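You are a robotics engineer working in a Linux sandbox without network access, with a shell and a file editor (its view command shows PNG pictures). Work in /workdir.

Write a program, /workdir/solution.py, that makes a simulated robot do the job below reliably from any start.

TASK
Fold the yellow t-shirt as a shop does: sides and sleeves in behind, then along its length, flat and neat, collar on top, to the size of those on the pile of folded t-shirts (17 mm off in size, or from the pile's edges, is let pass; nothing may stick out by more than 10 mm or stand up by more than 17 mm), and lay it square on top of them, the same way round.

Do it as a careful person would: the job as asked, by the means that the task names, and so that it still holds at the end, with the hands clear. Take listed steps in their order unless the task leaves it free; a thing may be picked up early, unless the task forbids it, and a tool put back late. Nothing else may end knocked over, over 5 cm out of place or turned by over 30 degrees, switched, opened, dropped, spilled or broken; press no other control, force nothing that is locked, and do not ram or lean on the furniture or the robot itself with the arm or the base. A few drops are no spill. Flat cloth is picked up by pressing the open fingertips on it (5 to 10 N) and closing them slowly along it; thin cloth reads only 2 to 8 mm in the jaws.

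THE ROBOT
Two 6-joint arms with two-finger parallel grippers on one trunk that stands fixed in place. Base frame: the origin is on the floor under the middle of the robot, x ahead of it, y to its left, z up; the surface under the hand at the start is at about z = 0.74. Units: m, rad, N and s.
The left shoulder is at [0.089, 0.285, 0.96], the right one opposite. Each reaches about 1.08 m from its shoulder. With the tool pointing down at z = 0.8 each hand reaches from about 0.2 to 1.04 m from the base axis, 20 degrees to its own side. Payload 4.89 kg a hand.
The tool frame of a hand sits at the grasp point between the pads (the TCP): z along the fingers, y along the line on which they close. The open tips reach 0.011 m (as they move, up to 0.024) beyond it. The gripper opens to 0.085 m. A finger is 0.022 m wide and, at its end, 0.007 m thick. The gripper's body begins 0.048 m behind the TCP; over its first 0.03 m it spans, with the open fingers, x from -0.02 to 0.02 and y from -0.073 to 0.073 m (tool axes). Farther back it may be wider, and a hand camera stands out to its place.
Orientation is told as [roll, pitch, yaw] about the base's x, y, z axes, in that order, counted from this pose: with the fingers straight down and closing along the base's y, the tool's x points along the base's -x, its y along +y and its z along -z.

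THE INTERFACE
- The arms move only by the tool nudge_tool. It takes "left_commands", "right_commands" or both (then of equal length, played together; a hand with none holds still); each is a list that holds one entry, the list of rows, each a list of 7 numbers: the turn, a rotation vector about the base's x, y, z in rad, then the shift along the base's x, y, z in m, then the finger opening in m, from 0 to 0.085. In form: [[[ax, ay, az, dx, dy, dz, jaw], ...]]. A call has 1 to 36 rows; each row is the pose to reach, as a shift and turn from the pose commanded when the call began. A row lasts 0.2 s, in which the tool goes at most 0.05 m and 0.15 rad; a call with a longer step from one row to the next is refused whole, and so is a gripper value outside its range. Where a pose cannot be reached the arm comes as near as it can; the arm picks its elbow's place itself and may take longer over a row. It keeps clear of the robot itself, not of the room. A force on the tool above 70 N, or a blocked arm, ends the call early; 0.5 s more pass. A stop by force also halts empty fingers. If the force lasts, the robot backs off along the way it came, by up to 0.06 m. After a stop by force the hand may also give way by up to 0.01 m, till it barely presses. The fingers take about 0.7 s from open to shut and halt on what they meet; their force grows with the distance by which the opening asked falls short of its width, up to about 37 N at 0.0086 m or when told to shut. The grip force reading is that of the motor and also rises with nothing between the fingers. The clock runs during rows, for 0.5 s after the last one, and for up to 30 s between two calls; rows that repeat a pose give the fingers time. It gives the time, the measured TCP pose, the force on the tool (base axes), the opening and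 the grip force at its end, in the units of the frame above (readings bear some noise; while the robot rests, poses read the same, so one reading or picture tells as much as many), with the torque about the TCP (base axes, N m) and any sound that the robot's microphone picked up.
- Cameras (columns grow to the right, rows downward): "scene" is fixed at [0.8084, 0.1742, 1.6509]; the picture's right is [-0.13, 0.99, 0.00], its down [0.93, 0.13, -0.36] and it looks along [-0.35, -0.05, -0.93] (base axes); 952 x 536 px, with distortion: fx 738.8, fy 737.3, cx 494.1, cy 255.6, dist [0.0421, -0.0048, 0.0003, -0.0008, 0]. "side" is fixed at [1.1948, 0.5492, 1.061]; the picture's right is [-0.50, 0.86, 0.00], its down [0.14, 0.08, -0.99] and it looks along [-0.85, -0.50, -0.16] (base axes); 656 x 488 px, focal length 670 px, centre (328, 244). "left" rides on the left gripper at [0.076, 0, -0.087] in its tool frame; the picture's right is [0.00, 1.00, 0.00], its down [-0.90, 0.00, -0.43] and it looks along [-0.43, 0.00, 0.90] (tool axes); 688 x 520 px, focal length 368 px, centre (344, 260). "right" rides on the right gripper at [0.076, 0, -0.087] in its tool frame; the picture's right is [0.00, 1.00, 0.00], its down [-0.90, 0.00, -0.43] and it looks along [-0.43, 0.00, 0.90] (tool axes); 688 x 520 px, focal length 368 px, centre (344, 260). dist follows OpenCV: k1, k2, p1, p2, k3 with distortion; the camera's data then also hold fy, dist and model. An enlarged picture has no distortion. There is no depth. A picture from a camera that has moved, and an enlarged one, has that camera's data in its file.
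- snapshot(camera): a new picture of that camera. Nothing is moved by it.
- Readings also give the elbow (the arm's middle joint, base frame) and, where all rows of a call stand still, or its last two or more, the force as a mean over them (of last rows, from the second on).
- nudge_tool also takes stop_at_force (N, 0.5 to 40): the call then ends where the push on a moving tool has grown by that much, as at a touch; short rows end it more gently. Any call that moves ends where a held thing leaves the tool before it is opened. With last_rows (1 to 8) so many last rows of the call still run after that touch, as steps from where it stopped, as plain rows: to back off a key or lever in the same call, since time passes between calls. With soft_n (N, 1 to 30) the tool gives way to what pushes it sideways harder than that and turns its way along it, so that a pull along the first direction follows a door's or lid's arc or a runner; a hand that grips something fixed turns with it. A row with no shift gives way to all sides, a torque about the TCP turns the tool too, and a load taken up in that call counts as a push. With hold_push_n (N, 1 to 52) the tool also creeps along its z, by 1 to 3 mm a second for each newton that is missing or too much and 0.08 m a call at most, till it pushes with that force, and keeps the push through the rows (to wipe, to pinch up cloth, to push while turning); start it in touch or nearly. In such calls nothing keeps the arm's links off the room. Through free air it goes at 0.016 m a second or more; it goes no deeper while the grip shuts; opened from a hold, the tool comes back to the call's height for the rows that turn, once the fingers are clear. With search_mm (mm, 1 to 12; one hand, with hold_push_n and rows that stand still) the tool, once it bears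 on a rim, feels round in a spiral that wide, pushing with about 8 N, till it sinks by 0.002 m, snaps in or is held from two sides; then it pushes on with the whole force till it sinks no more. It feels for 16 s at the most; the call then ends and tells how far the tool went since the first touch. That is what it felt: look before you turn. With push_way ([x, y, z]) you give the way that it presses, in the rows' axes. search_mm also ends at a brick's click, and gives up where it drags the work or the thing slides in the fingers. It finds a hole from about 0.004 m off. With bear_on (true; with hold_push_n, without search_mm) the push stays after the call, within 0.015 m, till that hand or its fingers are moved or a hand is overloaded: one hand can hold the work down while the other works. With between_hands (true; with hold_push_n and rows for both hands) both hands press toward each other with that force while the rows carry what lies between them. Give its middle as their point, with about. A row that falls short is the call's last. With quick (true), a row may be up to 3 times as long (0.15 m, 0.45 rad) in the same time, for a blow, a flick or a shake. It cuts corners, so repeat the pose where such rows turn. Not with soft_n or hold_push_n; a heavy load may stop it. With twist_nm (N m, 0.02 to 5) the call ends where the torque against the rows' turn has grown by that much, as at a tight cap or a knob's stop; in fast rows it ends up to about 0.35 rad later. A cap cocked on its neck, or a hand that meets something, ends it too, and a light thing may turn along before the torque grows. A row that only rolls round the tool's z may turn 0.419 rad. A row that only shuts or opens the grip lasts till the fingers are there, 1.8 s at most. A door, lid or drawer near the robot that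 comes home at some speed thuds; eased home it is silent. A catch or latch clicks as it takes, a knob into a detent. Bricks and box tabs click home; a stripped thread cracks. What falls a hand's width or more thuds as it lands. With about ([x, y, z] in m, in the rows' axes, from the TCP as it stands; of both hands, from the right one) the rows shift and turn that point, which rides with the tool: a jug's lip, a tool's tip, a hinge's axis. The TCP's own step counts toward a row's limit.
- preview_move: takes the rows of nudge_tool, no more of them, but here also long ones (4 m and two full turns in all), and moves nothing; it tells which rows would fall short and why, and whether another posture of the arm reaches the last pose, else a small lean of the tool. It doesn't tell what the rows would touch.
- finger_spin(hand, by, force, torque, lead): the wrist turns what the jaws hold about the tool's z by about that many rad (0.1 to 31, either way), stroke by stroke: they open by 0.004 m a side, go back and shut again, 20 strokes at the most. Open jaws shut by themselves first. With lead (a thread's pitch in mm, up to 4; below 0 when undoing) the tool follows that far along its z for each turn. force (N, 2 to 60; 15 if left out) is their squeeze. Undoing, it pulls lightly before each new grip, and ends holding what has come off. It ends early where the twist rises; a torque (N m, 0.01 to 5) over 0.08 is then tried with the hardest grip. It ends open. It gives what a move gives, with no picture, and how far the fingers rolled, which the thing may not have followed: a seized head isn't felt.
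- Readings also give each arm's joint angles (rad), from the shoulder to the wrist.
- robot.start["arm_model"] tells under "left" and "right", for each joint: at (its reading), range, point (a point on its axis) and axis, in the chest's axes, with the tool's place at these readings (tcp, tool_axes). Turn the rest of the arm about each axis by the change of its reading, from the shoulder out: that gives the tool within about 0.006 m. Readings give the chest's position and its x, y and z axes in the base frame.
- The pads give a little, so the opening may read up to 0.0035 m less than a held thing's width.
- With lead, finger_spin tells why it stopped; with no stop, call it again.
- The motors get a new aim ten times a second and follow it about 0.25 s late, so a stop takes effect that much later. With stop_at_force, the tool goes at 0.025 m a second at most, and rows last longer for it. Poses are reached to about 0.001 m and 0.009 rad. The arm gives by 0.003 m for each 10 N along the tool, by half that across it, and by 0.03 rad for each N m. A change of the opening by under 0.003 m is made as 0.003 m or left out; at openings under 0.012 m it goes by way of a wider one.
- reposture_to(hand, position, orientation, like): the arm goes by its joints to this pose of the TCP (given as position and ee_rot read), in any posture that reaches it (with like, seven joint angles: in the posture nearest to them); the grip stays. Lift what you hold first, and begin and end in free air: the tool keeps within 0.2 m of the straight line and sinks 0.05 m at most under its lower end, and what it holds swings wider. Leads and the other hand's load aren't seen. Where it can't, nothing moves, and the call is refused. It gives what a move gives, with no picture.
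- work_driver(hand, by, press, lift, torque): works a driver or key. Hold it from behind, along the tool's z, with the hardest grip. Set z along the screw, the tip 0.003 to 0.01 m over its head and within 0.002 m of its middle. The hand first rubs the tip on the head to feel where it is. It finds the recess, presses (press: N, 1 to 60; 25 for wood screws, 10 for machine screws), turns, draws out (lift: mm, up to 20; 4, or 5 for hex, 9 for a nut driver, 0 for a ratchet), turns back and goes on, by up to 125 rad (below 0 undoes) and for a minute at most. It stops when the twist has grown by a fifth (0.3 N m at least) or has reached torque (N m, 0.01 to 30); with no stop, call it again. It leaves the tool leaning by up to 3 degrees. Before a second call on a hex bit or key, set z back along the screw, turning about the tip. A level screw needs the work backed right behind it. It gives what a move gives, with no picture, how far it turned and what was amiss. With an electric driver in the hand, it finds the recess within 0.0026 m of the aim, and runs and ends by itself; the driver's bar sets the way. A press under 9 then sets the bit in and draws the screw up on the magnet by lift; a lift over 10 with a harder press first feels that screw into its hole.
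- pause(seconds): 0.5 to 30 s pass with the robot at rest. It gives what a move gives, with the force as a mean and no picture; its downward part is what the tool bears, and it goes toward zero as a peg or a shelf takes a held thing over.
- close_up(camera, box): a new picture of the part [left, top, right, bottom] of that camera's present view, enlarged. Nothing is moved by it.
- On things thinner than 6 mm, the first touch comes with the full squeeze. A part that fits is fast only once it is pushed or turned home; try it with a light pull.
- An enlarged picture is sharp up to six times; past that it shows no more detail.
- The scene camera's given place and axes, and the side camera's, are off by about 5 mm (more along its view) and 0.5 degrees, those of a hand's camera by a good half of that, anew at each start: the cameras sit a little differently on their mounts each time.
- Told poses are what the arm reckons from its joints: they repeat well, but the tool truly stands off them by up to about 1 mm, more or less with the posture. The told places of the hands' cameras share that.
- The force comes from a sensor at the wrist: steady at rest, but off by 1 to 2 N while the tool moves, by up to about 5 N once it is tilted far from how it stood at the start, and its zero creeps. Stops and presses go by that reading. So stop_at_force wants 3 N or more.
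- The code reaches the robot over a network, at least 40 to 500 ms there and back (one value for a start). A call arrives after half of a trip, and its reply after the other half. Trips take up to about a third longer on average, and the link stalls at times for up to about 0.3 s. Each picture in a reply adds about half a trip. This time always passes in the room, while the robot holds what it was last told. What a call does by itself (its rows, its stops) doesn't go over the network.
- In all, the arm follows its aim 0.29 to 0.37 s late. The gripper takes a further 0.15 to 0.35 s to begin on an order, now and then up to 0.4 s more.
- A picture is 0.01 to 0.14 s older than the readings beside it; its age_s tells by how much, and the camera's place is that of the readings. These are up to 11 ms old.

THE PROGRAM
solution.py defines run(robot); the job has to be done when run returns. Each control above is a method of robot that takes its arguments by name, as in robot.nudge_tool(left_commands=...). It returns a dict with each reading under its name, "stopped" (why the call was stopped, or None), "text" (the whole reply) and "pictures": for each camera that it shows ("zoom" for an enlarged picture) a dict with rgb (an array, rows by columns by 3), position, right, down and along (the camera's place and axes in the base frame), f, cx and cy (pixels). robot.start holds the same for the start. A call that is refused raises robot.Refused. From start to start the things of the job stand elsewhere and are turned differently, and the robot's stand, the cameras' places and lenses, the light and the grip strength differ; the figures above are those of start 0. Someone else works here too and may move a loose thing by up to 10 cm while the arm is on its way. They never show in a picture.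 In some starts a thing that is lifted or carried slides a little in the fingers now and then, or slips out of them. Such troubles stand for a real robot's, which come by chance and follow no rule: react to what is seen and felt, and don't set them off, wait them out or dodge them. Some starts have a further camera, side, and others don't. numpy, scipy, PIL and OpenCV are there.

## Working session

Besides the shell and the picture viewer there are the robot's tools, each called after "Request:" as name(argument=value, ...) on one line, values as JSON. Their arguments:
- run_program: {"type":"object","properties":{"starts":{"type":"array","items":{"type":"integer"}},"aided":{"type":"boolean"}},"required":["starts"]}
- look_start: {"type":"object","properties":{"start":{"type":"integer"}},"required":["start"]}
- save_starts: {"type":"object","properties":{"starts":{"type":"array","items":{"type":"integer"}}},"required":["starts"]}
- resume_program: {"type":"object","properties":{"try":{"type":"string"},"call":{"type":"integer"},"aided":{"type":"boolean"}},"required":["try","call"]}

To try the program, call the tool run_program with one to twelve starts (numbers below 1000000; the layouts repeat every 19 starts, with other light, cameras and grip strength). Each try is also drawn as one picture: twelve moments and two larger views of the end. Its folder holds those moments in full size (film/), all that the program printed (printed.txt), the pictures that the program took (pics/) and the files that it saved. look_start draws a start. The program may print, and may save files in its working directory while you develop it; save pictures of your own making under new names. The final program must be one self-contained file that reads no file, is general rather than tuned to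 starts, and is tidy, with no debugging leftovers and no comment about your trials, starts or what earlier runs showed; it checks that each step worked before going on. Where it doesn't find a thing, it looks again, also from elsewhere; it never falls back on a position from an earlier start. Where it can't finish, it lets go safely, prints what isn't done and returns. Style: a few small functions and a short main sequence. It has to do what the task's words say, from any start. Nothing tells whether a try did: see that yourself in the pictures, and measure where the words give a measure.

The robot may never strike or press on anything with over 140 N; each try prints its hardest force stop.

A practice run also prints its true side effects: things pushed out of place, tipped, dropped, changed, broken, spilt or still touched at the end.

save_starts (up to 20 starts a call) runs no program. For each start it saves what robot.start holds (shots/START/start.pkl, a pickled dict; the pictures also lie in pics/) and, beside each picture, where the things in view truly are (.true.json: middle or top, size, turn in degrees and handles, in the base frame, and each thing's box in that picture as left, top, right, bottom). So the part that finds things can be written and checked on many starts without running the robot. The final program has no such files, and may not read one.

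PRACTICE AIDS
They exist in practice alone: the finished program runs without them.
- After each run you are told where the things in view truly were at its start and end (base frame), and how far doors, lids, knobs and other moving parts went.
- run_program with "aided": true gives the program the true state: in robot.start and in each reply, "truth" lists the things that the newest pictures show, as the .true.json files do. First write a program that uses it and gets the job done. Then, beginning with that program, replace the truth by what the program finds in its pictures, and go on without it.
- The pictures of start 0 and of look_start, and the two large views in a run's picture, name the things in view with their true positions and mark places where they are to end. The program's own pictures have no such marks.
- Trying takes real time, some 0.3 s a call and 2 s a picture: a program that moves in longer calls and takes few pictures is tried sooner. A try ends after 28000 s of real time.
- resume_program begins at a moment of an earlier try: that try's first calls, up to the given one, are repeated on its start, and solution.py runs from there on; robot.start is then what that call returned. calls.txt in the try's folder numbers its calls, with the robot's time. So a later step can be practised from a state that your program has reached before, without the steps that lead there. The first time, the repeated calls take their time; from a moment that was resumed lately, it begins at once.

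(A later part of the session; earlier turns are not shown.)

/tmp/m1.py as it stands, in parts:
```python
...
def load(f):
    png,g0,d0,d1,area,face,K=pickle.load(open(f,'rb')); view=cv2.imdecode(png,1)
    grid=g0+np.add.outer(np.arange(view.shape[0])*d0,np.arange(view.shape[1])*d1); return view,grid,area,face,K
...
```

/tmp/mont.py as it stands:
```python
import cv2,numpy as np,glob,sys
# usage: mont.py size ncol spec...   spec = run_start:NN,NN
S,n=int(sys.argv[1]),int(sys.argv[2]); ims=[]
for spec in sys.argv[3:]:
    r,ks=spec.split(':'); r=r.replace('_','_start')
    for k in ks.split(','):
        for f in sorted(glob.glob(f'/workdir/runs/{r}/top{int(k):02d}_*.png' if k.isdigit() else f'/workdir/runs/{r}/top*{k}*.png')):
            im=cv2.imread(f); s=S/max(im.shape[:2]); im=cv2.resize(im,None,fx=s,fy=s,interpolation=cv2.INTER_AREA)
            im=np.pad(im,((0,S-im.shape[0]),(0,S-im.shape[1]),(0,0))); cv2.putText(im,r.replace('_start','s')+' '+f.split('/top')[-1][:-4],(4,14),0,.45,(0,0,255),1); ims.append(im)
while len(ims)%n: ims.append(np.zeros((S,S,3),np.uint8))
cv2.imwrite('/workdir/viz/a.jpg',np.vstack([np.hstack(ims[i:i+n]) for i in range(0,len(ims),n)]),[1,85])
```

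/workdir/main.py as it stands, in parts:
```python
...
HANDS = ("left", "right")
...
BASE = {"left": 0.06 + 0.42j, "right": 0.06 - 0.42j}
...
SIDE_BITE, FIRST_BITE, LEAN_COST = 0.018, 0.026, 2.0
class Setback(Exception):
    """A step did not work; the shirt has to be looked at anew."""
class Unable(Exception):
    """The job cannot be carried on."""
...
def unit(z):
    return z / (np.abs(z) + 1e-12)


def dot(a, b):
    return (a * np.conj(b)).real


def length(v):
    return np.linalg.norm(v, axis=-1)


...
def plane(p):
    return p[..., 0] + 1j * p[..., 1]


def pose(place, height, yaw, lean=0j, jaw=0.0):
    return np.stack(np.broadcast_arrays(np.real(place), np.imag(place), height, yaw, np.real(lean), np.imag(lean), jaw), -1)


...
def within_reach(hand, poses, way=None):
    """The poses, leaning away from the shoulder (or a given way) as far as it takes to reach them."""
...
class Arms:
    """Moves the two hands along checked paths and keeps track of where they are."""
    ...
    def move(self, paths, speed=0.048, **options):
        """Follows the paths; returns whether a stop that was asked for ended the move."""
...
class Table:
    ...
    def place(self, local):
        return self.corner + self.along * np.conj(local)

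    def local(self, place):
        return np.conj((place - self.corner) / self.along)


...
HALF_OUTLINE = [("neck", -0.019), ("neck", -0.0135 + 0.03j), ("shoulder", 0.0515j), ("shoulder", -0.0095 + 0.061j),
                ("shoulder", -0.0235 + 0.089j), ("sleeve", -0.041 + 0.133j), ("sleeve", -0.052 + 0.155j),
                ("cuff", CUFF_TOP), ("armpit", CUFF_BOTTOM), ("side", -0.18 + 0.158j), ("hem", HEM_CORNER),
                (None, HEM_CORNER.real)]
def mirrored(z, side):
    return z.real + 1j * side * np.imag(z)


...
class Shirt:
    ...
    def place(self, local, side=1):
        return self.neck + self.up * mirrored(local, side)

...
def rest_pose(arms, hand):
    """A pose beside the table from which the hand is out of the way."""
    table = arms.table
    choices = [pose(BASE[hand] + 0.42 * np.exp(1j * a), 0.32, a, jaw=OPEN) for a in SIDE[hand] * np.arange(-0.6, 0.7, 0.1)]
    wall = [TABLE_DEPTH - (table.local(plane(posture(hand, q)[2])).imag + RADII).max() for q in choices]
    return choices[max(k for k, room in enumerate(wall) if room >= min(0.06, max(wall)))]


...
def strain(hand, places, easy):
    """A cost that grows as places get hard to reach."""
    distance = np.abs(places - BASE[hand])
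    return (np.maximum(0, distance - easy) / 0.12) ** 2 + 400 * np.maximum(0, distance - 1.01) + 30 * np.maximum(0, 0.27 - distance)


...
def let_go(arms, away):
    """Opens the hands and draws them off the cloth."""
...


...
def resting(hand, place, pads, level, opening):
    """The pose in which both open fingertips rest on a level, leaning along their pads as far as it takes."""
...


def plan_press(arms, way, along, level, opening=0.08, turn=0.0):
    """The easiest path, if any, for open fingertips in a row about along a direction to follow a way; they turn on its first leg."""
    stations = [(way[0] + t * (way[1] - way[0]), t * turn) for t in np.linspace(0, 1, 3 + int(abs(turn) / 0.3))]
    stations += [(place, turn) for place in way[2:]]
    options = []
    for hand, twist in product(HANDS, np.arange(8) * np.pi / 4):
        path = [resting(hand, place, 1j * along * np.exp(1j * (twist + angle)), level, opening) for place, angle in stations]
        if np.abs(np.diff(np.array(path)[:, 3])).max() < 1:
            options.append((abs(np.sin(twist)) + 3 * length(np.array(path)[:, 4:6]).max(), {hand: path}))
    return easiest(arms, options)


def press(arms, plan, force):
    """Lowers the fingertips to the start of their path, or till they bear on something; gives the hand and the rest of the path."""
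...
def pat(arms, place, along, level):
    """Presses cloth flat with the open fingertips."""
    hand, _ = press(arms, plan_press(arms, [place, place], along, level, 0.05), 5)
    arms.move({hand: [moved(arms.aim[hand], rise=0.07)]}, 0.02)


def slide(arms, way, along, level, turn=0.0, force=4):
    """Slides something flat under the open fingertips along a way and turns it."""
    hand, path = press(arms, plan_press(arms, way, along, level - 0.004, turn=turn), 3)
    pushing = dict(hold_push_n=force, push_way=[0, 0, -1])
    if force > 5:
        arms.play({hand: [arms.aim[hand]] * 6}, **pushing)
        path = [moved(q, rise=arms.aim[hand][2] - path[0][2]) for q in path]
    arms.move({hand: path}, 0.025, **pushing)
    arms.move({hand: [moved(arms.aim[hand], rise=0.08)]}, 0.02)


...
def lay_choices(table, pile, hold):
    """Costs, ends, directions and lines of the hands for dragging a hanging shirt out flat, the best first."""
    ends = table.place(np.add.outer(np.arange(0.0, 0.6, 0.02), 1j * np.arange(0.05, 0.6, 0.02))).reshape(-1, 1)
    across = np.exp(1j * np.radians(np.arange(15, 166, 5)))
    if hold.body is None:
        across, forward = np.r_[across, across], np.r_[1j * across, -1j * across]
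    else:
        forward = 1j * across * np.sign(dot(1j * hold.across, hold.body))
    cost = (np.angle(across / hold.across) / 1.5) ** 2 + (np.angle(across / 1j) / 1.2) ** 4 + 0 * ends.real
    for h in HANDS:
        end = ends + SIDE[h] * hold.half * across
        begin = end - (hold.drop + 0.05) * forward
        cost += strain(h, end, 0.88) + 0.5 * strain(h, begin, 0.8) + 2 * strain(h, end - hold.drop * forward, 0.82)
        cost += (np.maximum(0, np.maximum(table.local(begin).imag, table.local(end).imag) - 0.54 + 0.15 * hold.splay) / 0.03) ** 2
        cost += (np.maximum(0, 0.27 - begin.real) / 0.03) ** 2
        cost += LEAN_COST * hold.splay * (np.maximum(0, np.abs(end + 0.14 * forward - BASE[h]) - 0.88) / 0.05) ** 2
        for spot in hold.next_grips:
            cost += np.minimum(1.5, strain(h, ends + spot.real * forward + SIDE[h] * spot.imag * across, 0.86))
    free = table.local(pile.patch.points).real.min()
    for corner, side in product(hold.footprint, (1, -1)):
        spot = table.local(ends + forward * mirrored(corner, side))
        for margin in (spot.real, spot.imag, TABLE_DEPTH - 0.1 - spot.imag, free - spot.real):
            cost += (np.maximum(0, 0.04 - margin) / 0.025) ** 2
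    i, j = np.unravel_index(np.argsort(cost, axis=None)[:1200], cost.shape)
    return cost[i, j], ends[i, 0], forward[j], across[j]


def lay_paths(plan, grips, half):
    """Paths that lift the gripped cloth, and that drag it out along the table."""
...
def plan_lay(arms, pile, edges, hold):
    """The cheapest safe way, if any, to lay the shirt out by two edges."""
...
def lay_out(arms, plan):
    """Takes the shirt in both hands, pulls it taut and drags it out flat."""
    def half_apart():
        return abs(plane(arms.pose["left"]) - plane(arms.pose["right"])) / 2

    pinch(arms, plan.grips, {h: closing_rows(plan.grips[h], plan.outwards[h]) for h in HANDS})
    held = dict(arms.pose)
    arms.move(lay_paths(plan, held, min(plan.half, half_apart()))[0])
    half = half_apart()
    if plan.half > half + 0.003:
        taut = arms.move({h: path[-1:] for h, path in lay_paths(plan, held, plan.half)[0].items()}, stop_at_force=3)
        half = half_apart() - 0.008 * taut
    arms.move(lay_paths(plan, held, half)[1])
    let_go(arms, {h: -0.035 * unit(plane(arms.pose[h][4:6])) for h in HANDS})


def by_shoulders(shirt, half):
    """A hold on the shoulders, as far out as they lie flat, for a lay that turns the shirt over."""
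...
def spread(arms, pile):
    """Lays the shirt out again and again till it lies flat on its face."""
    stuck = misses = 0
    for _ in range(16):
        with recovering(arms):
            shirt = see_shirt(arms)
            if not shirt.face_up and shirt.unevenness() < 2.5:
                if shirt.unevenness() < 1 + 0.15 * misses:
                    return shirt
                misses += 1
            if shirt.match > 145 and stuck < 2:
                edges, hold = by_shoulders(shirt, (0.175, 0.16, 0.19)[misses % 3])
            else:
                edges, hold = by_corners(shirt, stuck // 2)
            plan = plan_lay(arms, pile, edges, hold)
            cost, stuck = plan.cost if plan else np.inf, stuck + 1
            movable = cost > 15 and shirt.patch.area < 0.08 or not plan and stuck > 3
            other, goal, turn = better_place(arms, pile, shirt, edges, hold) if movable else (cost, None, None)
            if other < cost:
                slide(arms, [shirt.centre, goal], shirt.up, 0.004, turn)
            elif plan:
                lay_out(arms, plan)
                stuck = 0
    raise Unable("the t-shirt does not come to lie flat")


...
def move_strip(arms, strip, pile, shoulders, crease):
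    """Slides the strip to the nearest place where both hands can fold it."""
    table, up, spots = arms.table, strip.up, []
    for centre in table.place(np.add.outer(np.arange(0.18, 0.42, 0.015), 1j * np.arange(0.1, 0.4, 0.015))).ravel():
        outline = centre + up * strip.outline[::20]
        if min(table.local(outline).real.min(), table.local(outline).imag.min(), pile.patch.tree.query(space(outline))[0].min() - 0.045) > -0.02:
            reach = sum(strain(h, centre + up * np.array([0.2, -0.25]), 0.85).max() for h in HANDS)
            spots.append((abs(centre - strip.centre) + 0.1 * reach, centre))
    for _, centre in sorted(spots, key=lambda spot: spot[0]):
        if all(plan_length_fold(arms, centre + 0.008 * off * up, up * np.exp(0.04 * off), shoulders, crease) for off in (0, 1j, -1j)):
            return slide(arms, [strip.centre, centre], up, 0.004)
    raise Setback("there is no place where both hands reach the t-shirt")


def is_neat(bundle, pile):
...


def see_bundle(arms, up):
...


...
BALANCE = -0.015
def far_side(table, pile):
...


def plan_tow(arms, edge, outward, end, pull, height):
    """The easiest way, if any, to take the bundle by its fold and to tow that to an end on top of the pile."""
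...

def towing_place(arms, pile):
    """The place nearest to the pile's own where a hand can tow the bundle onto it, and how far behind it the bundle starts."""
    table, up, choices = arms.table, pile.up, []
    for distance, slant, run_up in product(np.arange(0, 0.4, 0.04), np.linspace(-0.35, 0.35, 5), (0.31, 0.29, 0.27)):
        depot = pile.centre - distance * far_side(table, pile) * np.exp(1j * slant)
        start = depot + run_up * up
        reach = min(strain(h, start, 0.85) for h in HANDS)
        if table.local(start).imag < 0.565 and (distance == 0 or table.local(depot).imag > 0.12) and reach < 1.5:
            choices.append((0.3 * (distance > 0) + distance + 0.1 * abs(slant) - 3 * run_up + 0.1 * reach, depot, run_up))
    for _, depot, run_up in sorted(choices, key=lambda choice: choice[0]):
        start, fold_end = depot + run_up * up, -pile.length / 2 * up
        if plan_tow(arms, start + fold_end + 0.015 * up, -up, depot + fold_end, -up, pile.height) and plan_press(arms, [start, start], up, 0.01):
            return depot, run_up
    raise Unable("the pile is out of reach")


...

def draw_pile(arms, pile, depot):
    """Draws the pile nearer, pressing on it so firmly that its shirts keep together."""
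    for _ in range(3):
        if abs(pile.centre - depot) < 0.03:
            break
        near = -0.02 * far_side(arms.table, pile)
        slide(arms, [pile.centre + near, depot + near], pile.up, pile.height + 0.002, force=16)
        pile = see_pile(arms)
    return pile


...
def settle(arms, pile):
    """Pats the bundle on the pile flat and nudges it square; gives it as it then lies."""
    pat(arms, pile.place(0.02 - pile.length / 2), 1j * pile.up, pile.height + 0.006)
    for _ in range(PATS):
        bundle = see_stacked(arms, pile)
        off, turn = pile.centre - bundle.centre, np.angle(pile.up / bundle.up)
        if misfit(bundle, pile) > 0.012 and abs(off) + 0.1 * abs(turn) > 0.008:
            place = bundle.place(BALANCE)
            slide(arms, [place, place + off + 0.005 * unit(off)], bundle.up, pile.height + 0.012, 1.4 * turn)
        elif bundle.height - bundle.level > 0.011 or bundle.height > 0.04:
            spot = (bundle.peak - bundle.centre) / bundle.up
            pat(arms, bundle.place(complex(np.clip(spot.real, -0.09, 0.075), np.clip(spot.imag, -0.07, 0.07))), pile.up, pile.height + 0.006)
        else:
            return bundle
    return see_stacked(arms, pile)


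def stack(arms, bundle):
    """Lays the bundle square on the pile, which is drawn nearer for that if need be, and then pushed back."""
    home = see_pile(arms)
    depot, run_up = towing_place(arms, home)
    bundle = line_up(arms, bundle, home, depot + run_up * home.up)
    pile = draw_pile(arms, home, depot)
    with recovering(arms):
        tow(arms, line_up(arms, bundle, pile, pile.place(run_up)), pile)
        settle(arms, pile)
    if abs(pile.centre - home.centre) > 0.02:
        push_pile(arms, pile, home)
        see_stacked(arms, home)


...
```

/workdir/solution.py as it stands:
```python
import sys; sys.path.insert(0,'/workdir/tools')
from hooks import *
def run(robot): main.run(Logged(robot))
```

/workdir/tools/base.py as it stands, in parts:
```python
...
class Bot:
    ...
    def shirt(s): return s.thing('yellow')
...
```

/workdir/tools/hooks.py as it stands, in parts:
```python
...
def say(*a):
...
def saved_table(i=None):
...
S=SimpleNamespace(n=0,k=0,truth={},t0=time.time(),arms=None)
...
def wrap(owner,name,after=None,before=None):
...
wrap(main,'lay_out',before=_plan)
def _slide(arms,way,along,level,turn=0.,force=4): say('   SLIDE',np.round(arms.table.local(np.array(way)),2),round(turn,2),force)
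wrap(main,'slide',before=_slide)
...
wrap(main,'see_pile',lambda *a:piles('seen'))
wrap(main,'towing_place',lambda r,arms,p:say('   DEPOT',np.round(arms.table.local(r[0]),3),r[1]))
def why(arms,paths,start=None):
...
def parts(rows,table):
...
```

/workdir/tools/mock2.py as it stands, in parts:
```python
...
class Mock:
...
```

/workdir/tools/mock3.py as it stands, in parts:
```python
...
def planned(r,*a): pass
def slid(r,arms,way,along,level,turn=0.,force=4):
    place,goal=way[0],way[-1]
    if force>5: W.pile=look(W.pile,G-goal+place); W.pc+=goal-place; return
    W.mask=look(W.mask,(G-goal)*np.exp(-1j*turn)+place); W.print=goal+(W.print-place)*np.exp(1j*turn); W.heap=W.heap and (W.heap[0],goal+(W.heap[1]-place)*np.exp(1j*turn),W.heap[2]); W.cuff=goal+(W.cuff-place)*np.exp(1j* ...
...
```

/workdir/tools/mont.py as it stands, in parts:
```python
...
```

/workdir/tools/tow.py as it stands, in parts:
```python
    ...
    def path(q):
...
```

```bash
cd /workdir; cat > tools/layplan.py <<'E'
import sys,pickle,time,os; sys.path[:0]=['/workdir/tools','/workdir']
os.makedirs('/tmp/runs/999_start0',exist_ok=True); os.chdir('/tmp/runs/999_start0')
import hooks; from hooks import *
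from mock2 import Mock
half=np.array([z for _,z in HALF_OUTLINE]); OUT=np.r_[half,np.conj(half[::-1])]
OUT=np.concatenate([np.linspace(a,b,int(abs(b-a)/.002)+2) for a,b in zip(OUT,OUT[1:])])
def fake(T,c,d,face):
    up=T.along*np.exp(-1j*np.radians(d)); neck=T.place(c)+.2*up; pts=neck+up*OUT
    s=SimpleNamespace(up=up,neck=neck,points=pts,face_up=face); s.place=lambda z,side=1:neck+up*mirrored(z,side); s.edge_near=lambda p:pts[np.abs(pts-p).argmin()]; return s
if __name__=='__main__':
  for st in map(int,sys.argv[1].split(',')):
    T=saved_table(st); arms=Arms(Mock(st,[]),T); P=pickle.load(open(f'/workdir/runs/025_start{st}/seen.pkl','rb'))['pile']; pile=SimpleNamespace(patch=P)
    for lc in map(float,sys.argv[2].split(',')):
        main.LEAN_COST=lc
        e,h=by_shoulders(fake(T,.29+.26j,170,True),.175); p=plan_lay(arms,pile,e,h)
        if not p: print(st,lc,'none'); continue
        d=lay_paths(p,p.grips,p.half)[1]; lean={k:dot(plane(within_reach(k,d[k][-1])[0][4:6]),-p.forward) for k in HANDS}
        print(st,lc,{k[0]:complex(np.round(T.local(BASE[k]),2)) for k in HANDS},'cost %.1f'%p.cost,np.round(T.local(p.end),2),'fw %.0f'%np.degrees(np.angle(np.conj(p.forward/T.along))),'trail %.2f %.2f'%(lean['left'],lean['right']))
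E
python3 tools/layplan.py 2,3,4,10,12,13,5,6,7,8,9,18 0,2,8
```

```text
2 0.0 {'l': (0.16-0.46j), 'r': (-0.44+0.13j)} cost 1.1 (0.4+0.31j) fw 25 trail 0.47 0.25
2 2.0 {'l': (0.16-0.46j), 'r': (-0.44+0.13j)} cost 4.7 (0.4+0.31j) fw 25 trail 0.47 0.25
2 8.0 {'l': (0.16-0.46j), 'r': (-0.44+0.13j)} cost 10.5 (0.38+0.29j) fw 30 trail 0.47 0.42
3 0.0 {'l': (0.16-0.51j), 'r': (-0.44+0.08j)} cost 0.6 (0.42+0.29j) fw 16 trail 0.47 -0.02
3 2.0 {'l': (0.16-0.51j), 'r': (-0.44+0.08j)} cost 6.1 (0.4+0.33j) fw 36 trail 0.47 0.27
3 8.0 {'l': (0.16-0.51j), 'r': (-0.44+0.08j)} cost 12.2 (0.34+0.33j) fw 46 trail 0.47 0.47
4 0.0 {'l': (0.14-0.5j), 'r': (-0.45+0.1j)} cost 1.5 (0.4+0.29j) fw 4 trail 0.47 -0.06
4 2.0 {'l': (0.14-0.5j), 'r': (-0.45+0.1j)} cost 6.7 (0.38+0.31j) fw 29 trail 0.47 0.28
4 8.0 {'l': (0.14-0.5j), 'r': (-0.45+0.1j)} cost 12.6 (0.36+0.31j) fw 40 trail 0.47 0.47
10 0.0 {'l': (0.14-0.45j), 'r': (-0.45+0.15j)} cost 1.3 (0.4+0.29j) fw 4 trail 0.47 -0.01
10 2.0 {'l': (0.14-0.45j), 'r': (-0.45+0.15j)} cost 5.6 (0.4+0.31j) fw 25 trail 0.47 0.22
10 8.0 {'l': (0.14-0.45j), 'r': (-0.45+0.15j)} cost 11.7 (0.38+0.29j) fw 29 trail 0.47 0.40
12 0.0 {'l': (0.16-0.55j), 'r': (-0.44+0.04j)} cost 0.7 (0.42+0.29j) fw 20 trail 0.47 -0.01
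12 2.0 {'l': (0.16-0.55j), 'r': (-0.44+0.04j)} cost 7.8 (0.38+0.33j) fw 35 trail 0.47 0.25
12 8.0 {'l': (0.16-0.55j), 'r': (-0.44+0.04j)} cost 17.1 (0.36+0.31j) fw 35 trail 0.47 0.35
13 0.0 {'l': (0.16-0.55j), 'r': (-0.44+0.04j)} cost 0.8 (0.42+0.29j) fw 15 trail 0.47 -0.07
13 2.0 {'l': (0.16-0.55j), 'r': (-0.44+0.04j)} cost 7.8 (0.38+0.33j) fw 35 trail 0.47 0.25
13 8.0 {'l': (0.16-0.55j), 'r': (-0.44+0.04j)} cost 17.1 (0.36+0.31j) fw 35 trail 0.47 0.35
5 0.0 {'l': (-0.17-0.63j), 'r': (-0.17+0.21j)} cost 3.7 (0.46+0.29j) fw 10 trail 0.02 0.47
5 2.0 {'l': (-0.17-0.63j), 'r': (-0.17+0.21j)} cost 18.6 (0.46+0.25j) fw 5 trail 0.21 0.47
5 8.0 {'l': (-0.17-0.63j), 'r': (-0.17+0.21j)} cost 40.4 (0.46+0.15j) fw -5 trail 0.47 0.47
6 0.0 {'l': (-0.17-0.37j), 'r': (-0.17+0.47j)} cost 1.9 (0.44+0.27j) fw -5 trail 0.47 0.47
6 2.0 {'l': (-0.17-0.37j), 'r': (-0.17+0.47j)} cost 1.9 (0.44+0.27j) fw -5 trail 0.47 0.47
6 8.0 {'l': (-0.17-0.37j), 'r': (-0.17+0.47j)} cost 1.9 (0.44+0.27j) fw -5 trail 0.47 0.47
7 0.0 {'l': (-0.17-0.47j), 'r': (-0.17+0.37j)} cost 1.7 (0.44+0.27j) fw 0 trail 0.47 0.47
7 2.0 {'l': (-0.17-0.47j), 'r': (-0.17+0.37j)} cost 2.3 (0.44+0.27j) fw -5 trail 0.47 0.47
7 8.0 {'l': (-0.17-0.47j), 'r': (-0.17+0.37j)} cost 3.7 (0.44+0.25j) fw -10 trail 0.47 0.47
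8 0.0 {'l': (-0.23-0.67j), 'r': (-0.23+0.17j)} cost 3.5 (0.42+0.27j) fw 5 trail 0.02 0.47
8 2.0 {'l': (-0.23-0.67j), 'r': (-0.23+0.17j)} cost 23.3 (0.44+0.21j) fw -5 trail 0.28 0.47
8 8.0 {'l': (-0.23-0.67j), 'r': (-0.23+0.17j)} cost 49.5 (0.44+0.15j) fw -10 trail 0.43 0.47
9 0.0 {'l': (-0.17-0.67j), 'r': (-0.17+0.17j)} cost 5.1 (0.46+0.25j) fw 5 trail 0.09 0.47
9 2.0 {'l': (-0.17-0.67j), 'r': (-0.17+0.17j)} cost 24.5 (0.46+0.25j) fw 5 trail 0.09 0.47
9 8.0 {'l': (-0.17-0.67j), 'r': (-0.17+0.17j)} cost 55.3 (0.48+0.17j) fw -5 trail 0.36 0.47
18 0.0 {'l': (-0.23-0.67j), 'r': (-0.23+0.17j)} cost 3.7 (0.42+0.27j) fw 5 trail 0.02 0.47
18 2.0 {'l': (-0.23-0.67j), 'r': (-0.23+0.17j)} cost 24.3 (0.4+0.23j) fw 5 trail 0.16 0.47
18 8.0 {'l': (-0.23-0.67j), 'r': (-0.23+0.17j)} cost 51.5 (0.44+0.15j) fw -10 trail 0.43 0.47
```

```bash
cd /workdir; python3 tools/mont.py 320 6 040_1:2,3,4,5,6,7,8,9,10,11,12,13 040_3:2,3,4,5,6,7; grep -h "PLAN" runs/040_start1/log.txt | cut -c1-60 | head -13
```

```text
   PLAN cost 0.02 end (0.42+0.33j) forward 35 grips {'left':
   PLAN cost 0.52 end (0.42+0.29j) forward 15 grips {'left':
   PLAN cost 7.12 end (0.1+0.27j) forward -180 grips {'left'
   PLAN cost 0.49 end (0.42+0.29j) forward 20 grips {'left':
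   PLAN cost 7.09 end (0.1+0.27j) forward -180 grips {'left'
   PLAN cost 0.47 end (0.42+0.29j) forward 20 grips {'left':
   PLAN cost 7.10 end (0.1+0.27j) forward -180 grips {'left'
   PLAN cost 0.49 end (0.42+0.29j) forward 20 grips {'left':
   PLAN cost 7.08 end (0.1+0.27j) forward -180 grips {'left'
   PLAN cost 0.48 end (0.42+0.29j) forward 20 grips {'left':
   PLAN cost 7.09 end (0.1+0.27j) forward -180 grips {'left'
   PLAN cost 0.48 end (0.42+0.29j) forward 20 grips {'left':
   PLAN cost 7.11 end (0.1+0.27j) forward -180 grips {'left'
```

View /workdir/viz/a.jpg

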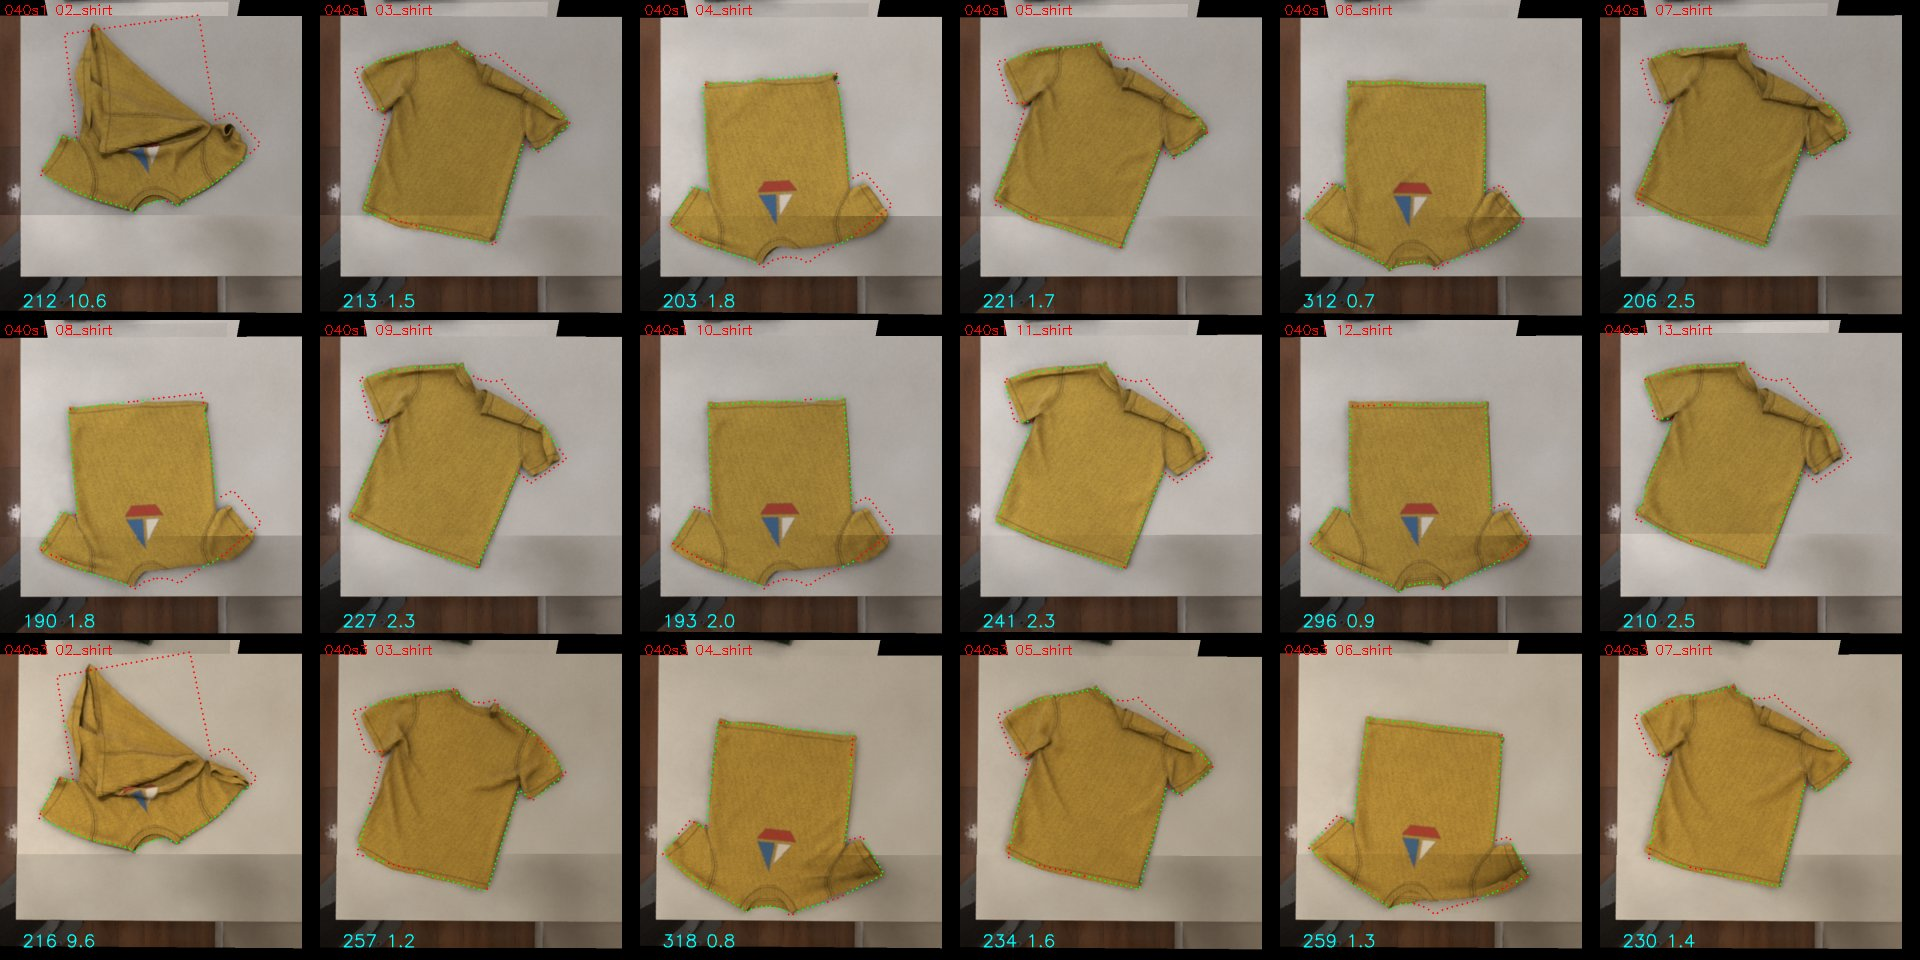

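```bash
cd /workdir; python3 - <<'E'
s=open('main.py').read()
def rep(a,b,n=1):
    global s
    assert s.count(a)==n,(s.count(a),a)
    s=s.replace(a,b)
rep('''    arms.move(lay_paths(plan, held, half)[1])
    let_go(arms, {h: -0.035 * unit(plane(arms.pose[h][4:6])) for h in HANDS})
''','''    drag = lay_paths(plan, held, half)[1]
    arms.move(drag)
    let_go(arms, {h: -0.035 * unit(plane(drag[h][-1][4:6])) for h in HANDS})
''')
rep("cost += LEAN_COST * hold.splay * (np.maximum(0, np.abs(end + 0.14 * forward - BASE[h]) - 0.88) / 0.05) ** 2",
    "cost += LEAN_COST * hold.splay * np.clip(np.abs(end + 0.14 * forward - BASE[h]) - 0.89, 0, 1) / 0.05")
open('main.py','w').write(s)
E
python3 tools/layplan.py 2,3,4,12,5,8,9,18 3,6 > /tmp/a.txt &
cat > /tmp/feasS.py <<'E'
import sys; sys.path[:0]=['/workdir/tools','/workdir']
from layplan import *
for st in (5,8,9,18):
    T=saved_table(st); arms=Arms(Mock(st,[]),T); P=pickle.load(open(f'/workdir/runs/025_start{st}/seen.pkl','rb'))['pile']; pile=SimpleNamespace(patch=P)
    for d in (10,5,0,-5):
        up=T.along*np.exp(-1j*np.radians(d)); box=np.array([.21+.09j,.21-.09j,-.21-.075j,-.21+.075j]); 
        strip=SimpleNamespace(centre=T.place(.32+.25j),up=up,outline=np.concatenate([np.linspace(a,b,200) for a,b in zip(box,np.roll(box,1))]))
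        main.slide=lambda arms,way,*a:print(st,d,np.round(T.local(way[1]),3),'%.0fs'%(time.time()-t),flush=True)
        t=time.time()
        try: move_strip(arms,strip,pile,[.192+.074j,.192-.074j],.21-.217-.024)
        except Setback as e: print(st,d,'none','%.0fs'%(time.time()-t),flush=True)
E
python3 /tmp/feasS.py; wait; cat /tmp/a.txt | cut -c1-6,48-
```

```text
2 3.0 ost 3.7 (0.4+0.31j) fw 25 trail 0.47 0.25
2 6.0 ost 6.3 (0.4+0.31j) fw 25 trail 0.47 0.25
3 3.0 ost 4.6 (0.4+0.31j) fw 26 trail 0.47 0.14
3 6.0 ost 7.9 (0.4+0.33j) fw 30 trail 0.47 0.18
4 3.0 t 5.0 (0.4+0.31j) fw 25 trail 0.47 0.15
4 6.0 t 8.4 (0.38+0.31j) fw 29 trail 0.47 0.28
12 3.0cost 5.1 (0.4+0.31j) fw 25 trail 0.47 0.08
12 6.0cost 9.1 (0.4+0.31j) fw 25 trail 0.47 0.08
5 3.0 cost 9.5 (0.46+0.27j) fw 5 trail 0.17 0.47
5 6.0 cost 15.1 (0.46+0.27j) fw 5 trail 0.17 0.47
8 3.0 cost 10.6 (0.42+0.27j) fw 5 trail 0.02 0.47
8 6.0 cost 17.7 (0.42+0.27j) fw 5 trail 0.02 0.47
9 3.0 cost 11.6 (0.46+0.25j) fw 5 trail 0.09 0.47
9 6.0 cost 18.1 (0.46+0.25j) fw 5 trail 0.09 0.47
18 3.0 cost 10.8 (0.42+0.27j) fw 5 trail 0.02 0.47
18 6.0 cost 17.9 (0.42+0.27j) fw 5 trail 0.02 0.47Traceback (most recent call last):
  File "/tmp/feasS.py", line 10, in <module>
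    try: move_strip(arms,strip,pile,[.192+.074j,.192-.074j],.21-.217-.024)
         ~~~~~~~~~~^^^^^^^^^^^^^^^^^^^^^^^^^^^^^^^^^^^^^^^^^^^^^^^^^^^^^^^
  File "/workdir/main.py", line 1043, in move_strip
    if min(table.local(outline).real.min(), table.local(outline).imag.min(), pile.patch.tree.query(space(outline))[0].min() - 0.045) > -0.02:
                                                                             ^^^^^^^^^^^^^^^
AttributeError: 'Box' object has no attribute 'tree'
```

```bash
cd /workdir; sed -i 's/pile=SimpleNamespace(patch=P)/P.tree=cKDTree(space(P.points)); pile=SimpleNamespace(patch=P)/' /tmp/feasS.py; timeout 500 python3 /tmp/feasS.py
```

```text
5 10 (0.3+0.1j) 1s
5 5 (0.315+0.1j) 1s
5 0 (0.33+0.1j) 1s
5 -5 (0.33+0.1j) 1s
8 10 (0.24+0.1j) 1s
8 5 (0.225+0.1j) 1s
8 0 (0.225+0.1j) 1s
8 -5 (0.24+0.1j) 1s
9 10 (0.24+0.1j) 1s
9 5 (0.255+0.1j) 1s
9 0 (0.27+0.1j) 1s
9 -5 (0.285+0.1j) 1s
18 10 (0.24+0.1j) 1s
18 5 (0.225+0.1j) 1s
18 0 (0.225+0.1j) 1s
18 -5 (0.24+0.1j) 1s
```

```bash
cd /workdir; python3 - <<'E'
s=open('main.py').read()
def rep(a,b,n=1):
    global s
    assert s.count(a)==n,(s.count(a),a)
    s=s.replace(a,b)
rep("cost += LEAN_COST * hold.splay * np.clip(np.abs(end + 0.14 * forward - BASE[h]) - 0.89, 0, 1) / 0.05",
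    "cost += LEAN_COST * hold.splay * (np.clip(np.abs(end + 0.14 * forward - BASE[h]) - 0.88, 0, 0.15) / 0.05) ** 2")
open('main.py','w').write(s)
E
python3 tools/layplan.py 2,3,4,12,5,8,9,18 2 | cut -c1-6,48-; (python3 tools/mock3.py 3 12 5 > /tmp/m2.txt 2>&1 &  python3 tools/mock3.py 13 9 6 > /tmp/m8.txt 2>&1; wait); grep -h "=====\|PRINT\|DEPOT\|SLIDE\|Error\|NOROOM\|REACH\|PILE " /tmp/m2.txt /tmp/m8.txt | cut -c1-130
```

```text
2 2.0 ost 4.7 (0.4+0.31j) fw 25 trail 0.47 0.25
3 2.0 ost 6.1 (0.4+0.33j) fw 36 trail 0.47 0.27
4 2.0 t 6.7 (0.38+0.31j) fw 29 trail 0.47 0.28
12 2.0cost 7.8 (0.38+0.33j) fw 35 trail 0.47 0.25
5 2.0 cost 13.2 (0.46+0.29j) fw 10 trail 0.02 0.47
8 2.0 cost 13.1 (0.42+0.27j) fw 5 trail 0.02 0.47
9 2.0 cost 14.7 (0.46+0.25j) fw 5 trail 0.09 0.47
18 2.0 cost 13.2 (0.42+0.27j) fw 5 trail 0.02 0.47
===== 3 clock 237.6 cpu 25
  1    PILE (0.972+0.314j) local (0.719+0.219j) yaw -144.7 size 0.218 0.177 h 0.032
  1    PILE (0.972+0.314j) local (0.719+0.219j) yaw -144.7 size 0.218 0.177 h 0.032
  1    DEPOT (0.444+0.17j) 0.31
  1    SLIDE [0.22+0.2j  0.39+0.46j] 2.01 4
  1    SLIDE [0.7 +0.22j 0.42+0.17j] 0.0 16
  1    PILE (0.743+0.152j) local (0.443+0.17j) yaw -144.9 size 0.218 0.177 h 0.032
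===== 12 clock 245.4 cpu 24
  1    PILE (0.95+0.267j) local (0.678+0.185j) yaw -116.8 size 0.215 0.175 h 0.034
  1    PILE (0.95+0.267j) local (0.678+0.185j) yaw -116.8 size 0.215 0.175 h 0.034
  1    DEPOT (0.319+0.173j) 0.31
  1    SLIDE [0.2 +0.21j 0.41+0.45j] 2.5 4
  1    SLIDE [0.66+0.19j 0.3 +0.18j] 0.0 16
  1    PILE (0.687+0.021j) local (0.319+0.173j) yaw -116.7 size 0.215 0.175 h 0.034
===== 5 clock 228.8 cpu 19
  1    PILE (0.916-0.391j) local (0.69+0.185j) yaw 153.8 size 0.220 0.177 h 0.034
  1    SLIDE [0.34+0.27j 0.3 +0.1j ] 0.0 4
  1    PILE (0.917-0.391j) local (0.691+0.185j) yaw 153.6 size 0.220 0.178 h 0.032
  1    DEPOT (0.691+0.185j) 0.31
  1    SLIDE [0.19+0.08j 0.32+0.33j 0.56+0.45j] 1.28 4
===== 13 clock 232.6 cpu 23
  1    PILE (0.955+0.242j) local (0.665+0.207j) yaw -153.1 size 0.219 0.179 h 0.034
  1    PILE (0.955+0.242j) local (0.665+0.207j) yaw -153.1 size 0.219 0.179 h 0.034
  1    DEPOT (0.474+0.145j) 0.31
  1    SLIDE [0.2 +0.2j  0.38+0.42j] 1.86 4
  1    SLIDE [0.65+0.2j  0.46+0.14j] 0.0 16
  1    PILE (0.777+0.152j) local (0.475+0.144j) yaw -153.1 size 0.219 0.179 h 0.034
===== 9 clock 262.9 cpu 51
  1    PILE (0.932-0.454j) local (0.698+0.2j) yaw -163.8 size 0.218 0.178 h 0.034
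  1    SLIDE [0.37+0.27j 0.22+0.22j] 0.0 4
  1    SLIDE [0.22+0.22j 0.22+0.22j] 0.52 4
  1    SLIDE [0.33+0.24j 0.26+0.1j ] 0.0 4
  1    PILE (0.933-0.454j) local (0.699+0.2j) yaw -163.6 size 0.219 0.179 h 0.032
  1    DEPOT (0.699+0.2j) 0.27
  1    SLIDE [0.15+0.09j 0.51+0.52j 0.77+0.44j] 1.95 4
===== 6 clock 154.3 cpu 9
  1    PILE (0.958-0.187j) local (0.728+0.237j) yaw -171.7 size 0.221 0.181 h 0.034
  1    PILE (0.958-0.187j) local (0.728+0.237j) yaw -171.7 size 0.221 0.181 h 0.034
  1    DEPOT (0.728+0.237j) 0.29
  1    SLIDE [0.22+0.29j 0.5 +0.55j 0.77+0.51j] 1.63 4
  1    PRINT Setback: a spot to press on is out of reach
```

```bash
cd /tmp/runs/999_start6; grep "WHY\|NO OPTION" log.txt | tail -5 | cut -c1-330; cat > /tmp/dbg.py <<'E'
import sys; sys.path[:0]=['/workdir/tools','/workdir']
from layplan import *
T=saved_table(6); arms=Arms(Mock(6,[]),T); rest={h:rest_pose(arms,h) for h in HANDS}
for p in (.5+.55j,.5+.52j,.77+.51j):
  for tw in range(8):
    q=resting('right',T.place(p),T.along*np.exp(1j*tw*np.pi/4),.006,.08)
    print(p,tw,'lean %.2f'%length(q[4:6]),parts({'left':rest['left'][None],'right':q[None]},T))
E
python3 /tmp/dbg.py
```

```text
   NO OPTION of 11
   WHY ['right'] ({'left': {'span': 0.472, 'roll': 0.32, 'wall': 0.838, 'table': 0.05}, 'right': {'span': 0.795, 'roll': 1.41, 'wall': 0.0, 'table': 0.05}}, 0.392, [0, 21, 21])
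   WHY ['right'] ({'left': {'span': 0.472, 'roll': 0.32, 'wall': 0.838, 'table': 0.05}, 'right': {'span': 0.795, 'roll': 2.79, 'wall': 0.001, 'table': 0.05}}, 0.392, [0, 21, 21])
   WHY ['right'] ({'left': {'span': 0.472, 'roll': 0.32, 'wall': 0.838, 'table': 0.05}, 'right': {'span': 0.795, 'roll': 2.2, 'wall': 0.001, 'table': 0.05}}, 0.392, [0, 21, 21])
   WHY ['right'] ({'left': {'span': 0.472, 'roll': 0.32, 'wall': 0.838, 'table': 0.05}, 'right': {'span': 0.795, 'roll': 1.23, 'wall': -0.022, 'table': 0.05}}, 0.392, [0, 21, 21])
(0.5+0.55j) 0 lean 0.00 r.wall -0.004@0.0
(0.5+0.55j) 1 lean 0.00 r.wall -0.004@0.0
(0.5+0.55j) 2 lean 0.00 r.wall -0.004@0.0
(0.5+0.55j) 3 lean 0.00 r.wall -0.004@0.0
(0.5+0.55j) 4 lean 0.00 r.wall -0.004@0.0
(0.5+0.55j) 5 lean 0.00 r.wall -0.004@0.0
(0.5+0.55j) 6 lean 0.00 r.wall -0.004@0.0
(0.5+0.55j) 7 lean 0.00 r.wall -0.004@0.0
(0.5+0.52j) 0 lean 0.00 
(0.5+0.52j) 1 lean 0.00 
(0.5+0.52j) 2 lean 0.00 
(0.5+0.52j) 3 lean 0.00 
(0.5+0.52j) 4 lean 0.00 
(0.5+0.52j) 5 lean 0.00 
(0.5+0.52j) 6 lean 0.00 
(0.5+0.52j) 7 lean 0.00 
(0.77+0.51j) 0 lean 0.14 r.wall 0.020@0.0
(0.77+0.51j) 1 lean 0.21 r.wall -0.014@0.0
(0.77+0.51j) 2 lean 1.20 r.reach -0.573@0.0 r.table -0.014@0.0
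(0.77+0.51j) 3 lean 0.19 
(0.77+0.51j) 4 lean 0.14 r.roll 0.015@0.0 r.wall 0.020@0.0
(0.77+0.51j) 5 lean 0.21 r.wall -0.014@0.0
(0.77+0.51j) 6 lean 1.20 r.reach -0.573@0.0 r.table -0.037@0.0
(0.77+0.51j) 7 lean 0.19 
```

```bash
cd /workdir; python3 - <<'E'
s=open('main.py').read()
def rep(a,b,n=1):
    global s
    assert s.count(a)==n,(s.count(a),a)
    s=s.replace(a,b)
def between(a,b,new):
    global s
    i=s.index(a); j=s.index(b,i); s=s[:i]+new+s[j:]
rep("def plan_press(arms, way, along, level, opening=0.08, turn=0.0):","def plan_press(arms, way, along, level, turn=0.0, opening=0.08):")
rep("plan_press(arms, [place, place], along, level, 0.05)","plan_press(arms, [place, place], along, level, opening=0.05)")
rep('''def slide(arms, way, along, level, turn=0.0, force=4):
    """Slides something flat under the open fingertips along a way and turns it."""
    hand, path = press(arms, plan_press(arms, way, along, level - 0.004, turn=turn), 3)''','''def slide(arms, plan, force=4):
    """Slides something flat along under the open fingertips."""
    hand, path = press(arms, plan, 3)''')
rep("slide(arms, [shirt.centre, goal], shirt.up, 0.004, turn)","slide(arms, plan_press(arms, [shirt.centre, goal], shirt.up, 0.0, turn))")
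rep("return slide(arms, [strip.centre, centre], up, 0.004)","return slide(arms, plan_press(arms, [strip.centre, centre], up, 0.0))")
rep("slide(arms, [pile.centre + near, depot + near], pile.up, pile.height + 0.002, force=16)","slide(arms, plan_press(arms, [pile.centre + near, depot + near], pile.up, pile.height - 0.002), 16)")
rep("slide(arms, [place, place + off + 0.005 * unit(off)], bundle.up, pile.height + 0.012, 1.4 * turn)","slide(arms, plan_press(arms, [place, place + off + 0.005 * unit(off)], bundle.up, pile.height + 0.008, 1.4 * turn))")
between("def towing_place(","def draw_pile(",'''def plan_line_up(arms, bundle, pile, goal):
    """A slide, if any, that takes the bundle round the pile to a goal and turns it the same way round as the pile."""
    start, end = bundle.place(BALANCE), goal + BALANCE * pile.up
    ways = [[start, end]]
    if abs(end - start) > 0.1 and np.abs(np.linspace(bundle.centre, goal) - pile.centre).min() < 0.32:
        ways = [[start, end - 0.27 * far_side(arms.table, pile) - short * pile.up, end] for short in (0, 0.02, 0.04)]
    return next(filter(None, (plan_press(arms, way, bundle.up, 0.006, np.angle(pile.up / bundle.up)) for way in ways)), None)


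def towing_place(arms, bundle, pile):
    """The place nearest to the pile's own where a hand can tow the bundle onto it, and how far behind it the bundle starts."""
    table, up, choices = arms.table, pile.up, []
    for distance, slant, run_up in product(np.arange(0, 0.4, 0.04), np.linspace(-0.35, 0.35, 5), (0.31, 0.29, 0.27)):
        depot = pile.centre - distance * far_side(table, pile) * np.exp(1j * slant)
        start = depot + run_up * up
        reach = min(strain(h, start, 0.85) for h in HANDS)
        if table.local(start).imag < 0.565 and (table.local(depot).imag > 0.12 if distance else not slant) and reach < 1.5:
            choices.append((0.3 * (distance > 0) + distance + 0.1 * abs(slant) - 3 * run_up + 0.1 * reach, depot, run_up))
    for _, depot, run_up in sorted(choices, key=lambda choice: choice[0]):
        start, fold_end = depot + run_up * up, -pile.length / 2 * up
        if plan_tow(arms, start + fold_end + 0.015 * up, -up, depot + fold_end, -up, pile.height) and plan_line_up(arms, bundle, pile, start):
            return depot, run_up
    raise Unable("the pile is out of reach")


def line_up(arms, bundle, pile, goal):
    """Slides the bundle to a goal; gives it as it then lies."""
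    for _ in range(3):
        if abs(goal - bundle.centre) + 0.1 * abs(np.angle(pile.up / bundle.up)) < 0.025:
            break
        slide(arms, plan_line_up(arms, bundle, pile, goal))
        bundle = see_bundle(arms, pile.up)
    if not is_neat(bundle, pile) or abs(goal - bundle.centre) > 0.04:
        raise Setback("the folded t-shirt does not lie ready")
    return bundle


''')
rep("towing_place(arms, home)","towing_place(arms, bundle, home)")
open('main.py','w').write(s)
h=open('tools/hooks.py').read()
h=h.replace("""def _slide(arms,way,along,level,turn=0.,force=4): say('   SLIDE',np.round(arms.table.local(np.array(way)),2),round(turn,2),force)""","""def _pp(r,arms,way,along,level,turn=0.,**k): S.way,S.turn=way,turn
wrap(main,'plan_press',_pp)
def _slide(arms,plan,force=4): say('   SLIDE',np.round(arms.table.local(np.array(S.way)),2),round(S.turn,2),force,plan and {h:'lean %.2f'%length(np.array(p)[:,4:6]).max() for h,p in plan[1].items()})""")
h=h.replace("lambda r,arms,p:say('   DEPOT'","lambda r,arms,b,p:say('   DEPOT'")
open('tools/hooks.py','w').write(h)
m=open('tools/mock3.py').read()
m=m.replace("""def slid(r,arms,way,along,level,turn=0.,force=4):
    place,goal=way[0],way[-1]""","""def slid(r,arms,plan,force=4):
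    place,goal,turn=S.way[0],S.way[-1],S.turn""")
open('tools/mock3.py','w').write(m)
E
(python3 tools/mock3.py 6 7 18 > /tmp/m2.txt 2>&1 &  python3 tools/mock3.py 4 10 8 > /tmp/m8.txt 2>&1; wait); grep -h "=====\|PRINT\|DEPOT\|SLIDE\|Error\|NOROOM\|REACH\|PILE " /tmp/m2.txt /tmp/m8.txt | cut -c1-130
```

```text
===== 6 clock 221.8 cpu 22
  1    PILE (0.958-0.187j) local (0.728+0.237j) yaw -171.7 size 0.221 0.181 h 0.034
  1    PILE (0.958-0.187j) local (0.728+0.237j) yaw -171.7 size 0.221 0.181 h 0.034
  1    DEPOT (0.728+0.237j) 0.29
  1    SLIDE [0.22+0.29j 0.49+0.51j 0.77+0.51j] 1.63 4 {'right': 'lean 0.16'}
===== 7 clock 241.8 cpu 31
  1    PILE (0.92-0.339j) local (0.686+0.293j) yaw -161.9 size 0.219 0.179 h 0.034
  1    PILE (0.92-0.339j) local (0.686+0.293j) yaw -161.9 size 0.219 0.179 h 0.034
  1    DEPOT (0.486+0.286j) 0.27
  1    SLIDE [0.22+0.29j 0.3 +0.57j 0.57+0.53j] 1.8 4 {'right': 'lean 0.00'}
  1    SLIDE [0.67+0.3j  0.47+0.29j] 0.0 16 {'right': 'lean 0.00'}
  1    PILE (0.72-0.332j) local (0.486+0.286j) yaw -161.9 size 0.219 0.179 h 0.034
===== 18 clock 233.1 cpu 23
  1    PILE (0.921-0.532j) local (0.635+0.282j) yaw -179.2 size 0.220 0.180 h 0.032
  1    SLIDE [0.3 +0.26j 0.24+0.1j ] 0.0 4 {'right': 'lean 0.00'}
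  1    PILE (0.92-0.532j) local (0.634+0.282j) yaw -179.2 size 0.218 0.179 h 0.034
  1    DEPOT (0.634+0.282j) 0.27
  1    SLIDE [0.13+0.09j 0.37+0.54j 0.64+0.54j] 1.67 4 {'right': 'lean 0.14'}
===== 4 clock 240.2 cpu 23
  1    PILE (0.913+0.236j) local (0.623+0.226j) yaw -124.3 size 0.217 0.175 h 0.032
  1    PILE (0.913+0.236j) local (0.623+0.226j) yaw -124.3 size 0.217 0.175 h 0.032
  1    DEPOT (0.346+0.183j) 0.31
  1    SLIDE [0.19+0.2j  0.4 +0.47j] 2.28 4 {'right': 'lean 0.11'}
  1    SLIDE [0.6 +0.23j 0.33+0.19j] 0.0 16 {'left': 'lean 0.00'}
  1    PILE (0.685+0.073j) local (0.346+0.182j) yaw -124.2 size 0.216 0.175 h 0.034
===== 10 clock 239.4 cpu 24
  1    PILE (0.926+0.24j) local (0.631+0.284j) yaw -120.5 size 0.216 0.175 h 0.034
  1    PILE (0.926+0.24j) local (0.631+0.284j) yaw -120.5 size 0.216 0.175 h 0.034
  1    DEPOT (0.312+0.256j) 0.31
  1    SLIDE [0.2 +0.22j 0.39+0.54j] 2.26 4 {'right': 'lean 0.11'}
  1    SLIDE [0.61+0.29j 0.29+0.26j] 0.0 16 {'left': 'lean 0.00'}
  1    PILE (0.679+0.036j) local (0.312+0.256j) yaw -120.5 size 0.217 0.176 h 0.032
===== 8 clock 233.9 cpu 24
  1    PILE (0.98-0.524j) local (0.694+0.274j) yaw 166.8 size 0.221 0.181 h 0.034
  1    SLIDE [0.3 +0.26j 0.24+0.1j ] 0.0 4 {'right': 'lean 0.00'}
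  1    PILE (0.98-0.524j) local (0.694+0.274j) yaw 166.8 size 0.222 0.182 h 0.032
  1    DEPOT (0.694+0.274j) 0.29
  1    SLIDE [0.13+0.09j 0.37+0.48j 0.63+0.54j] 1.43 4 {'right': 'lean 0.12'}
```

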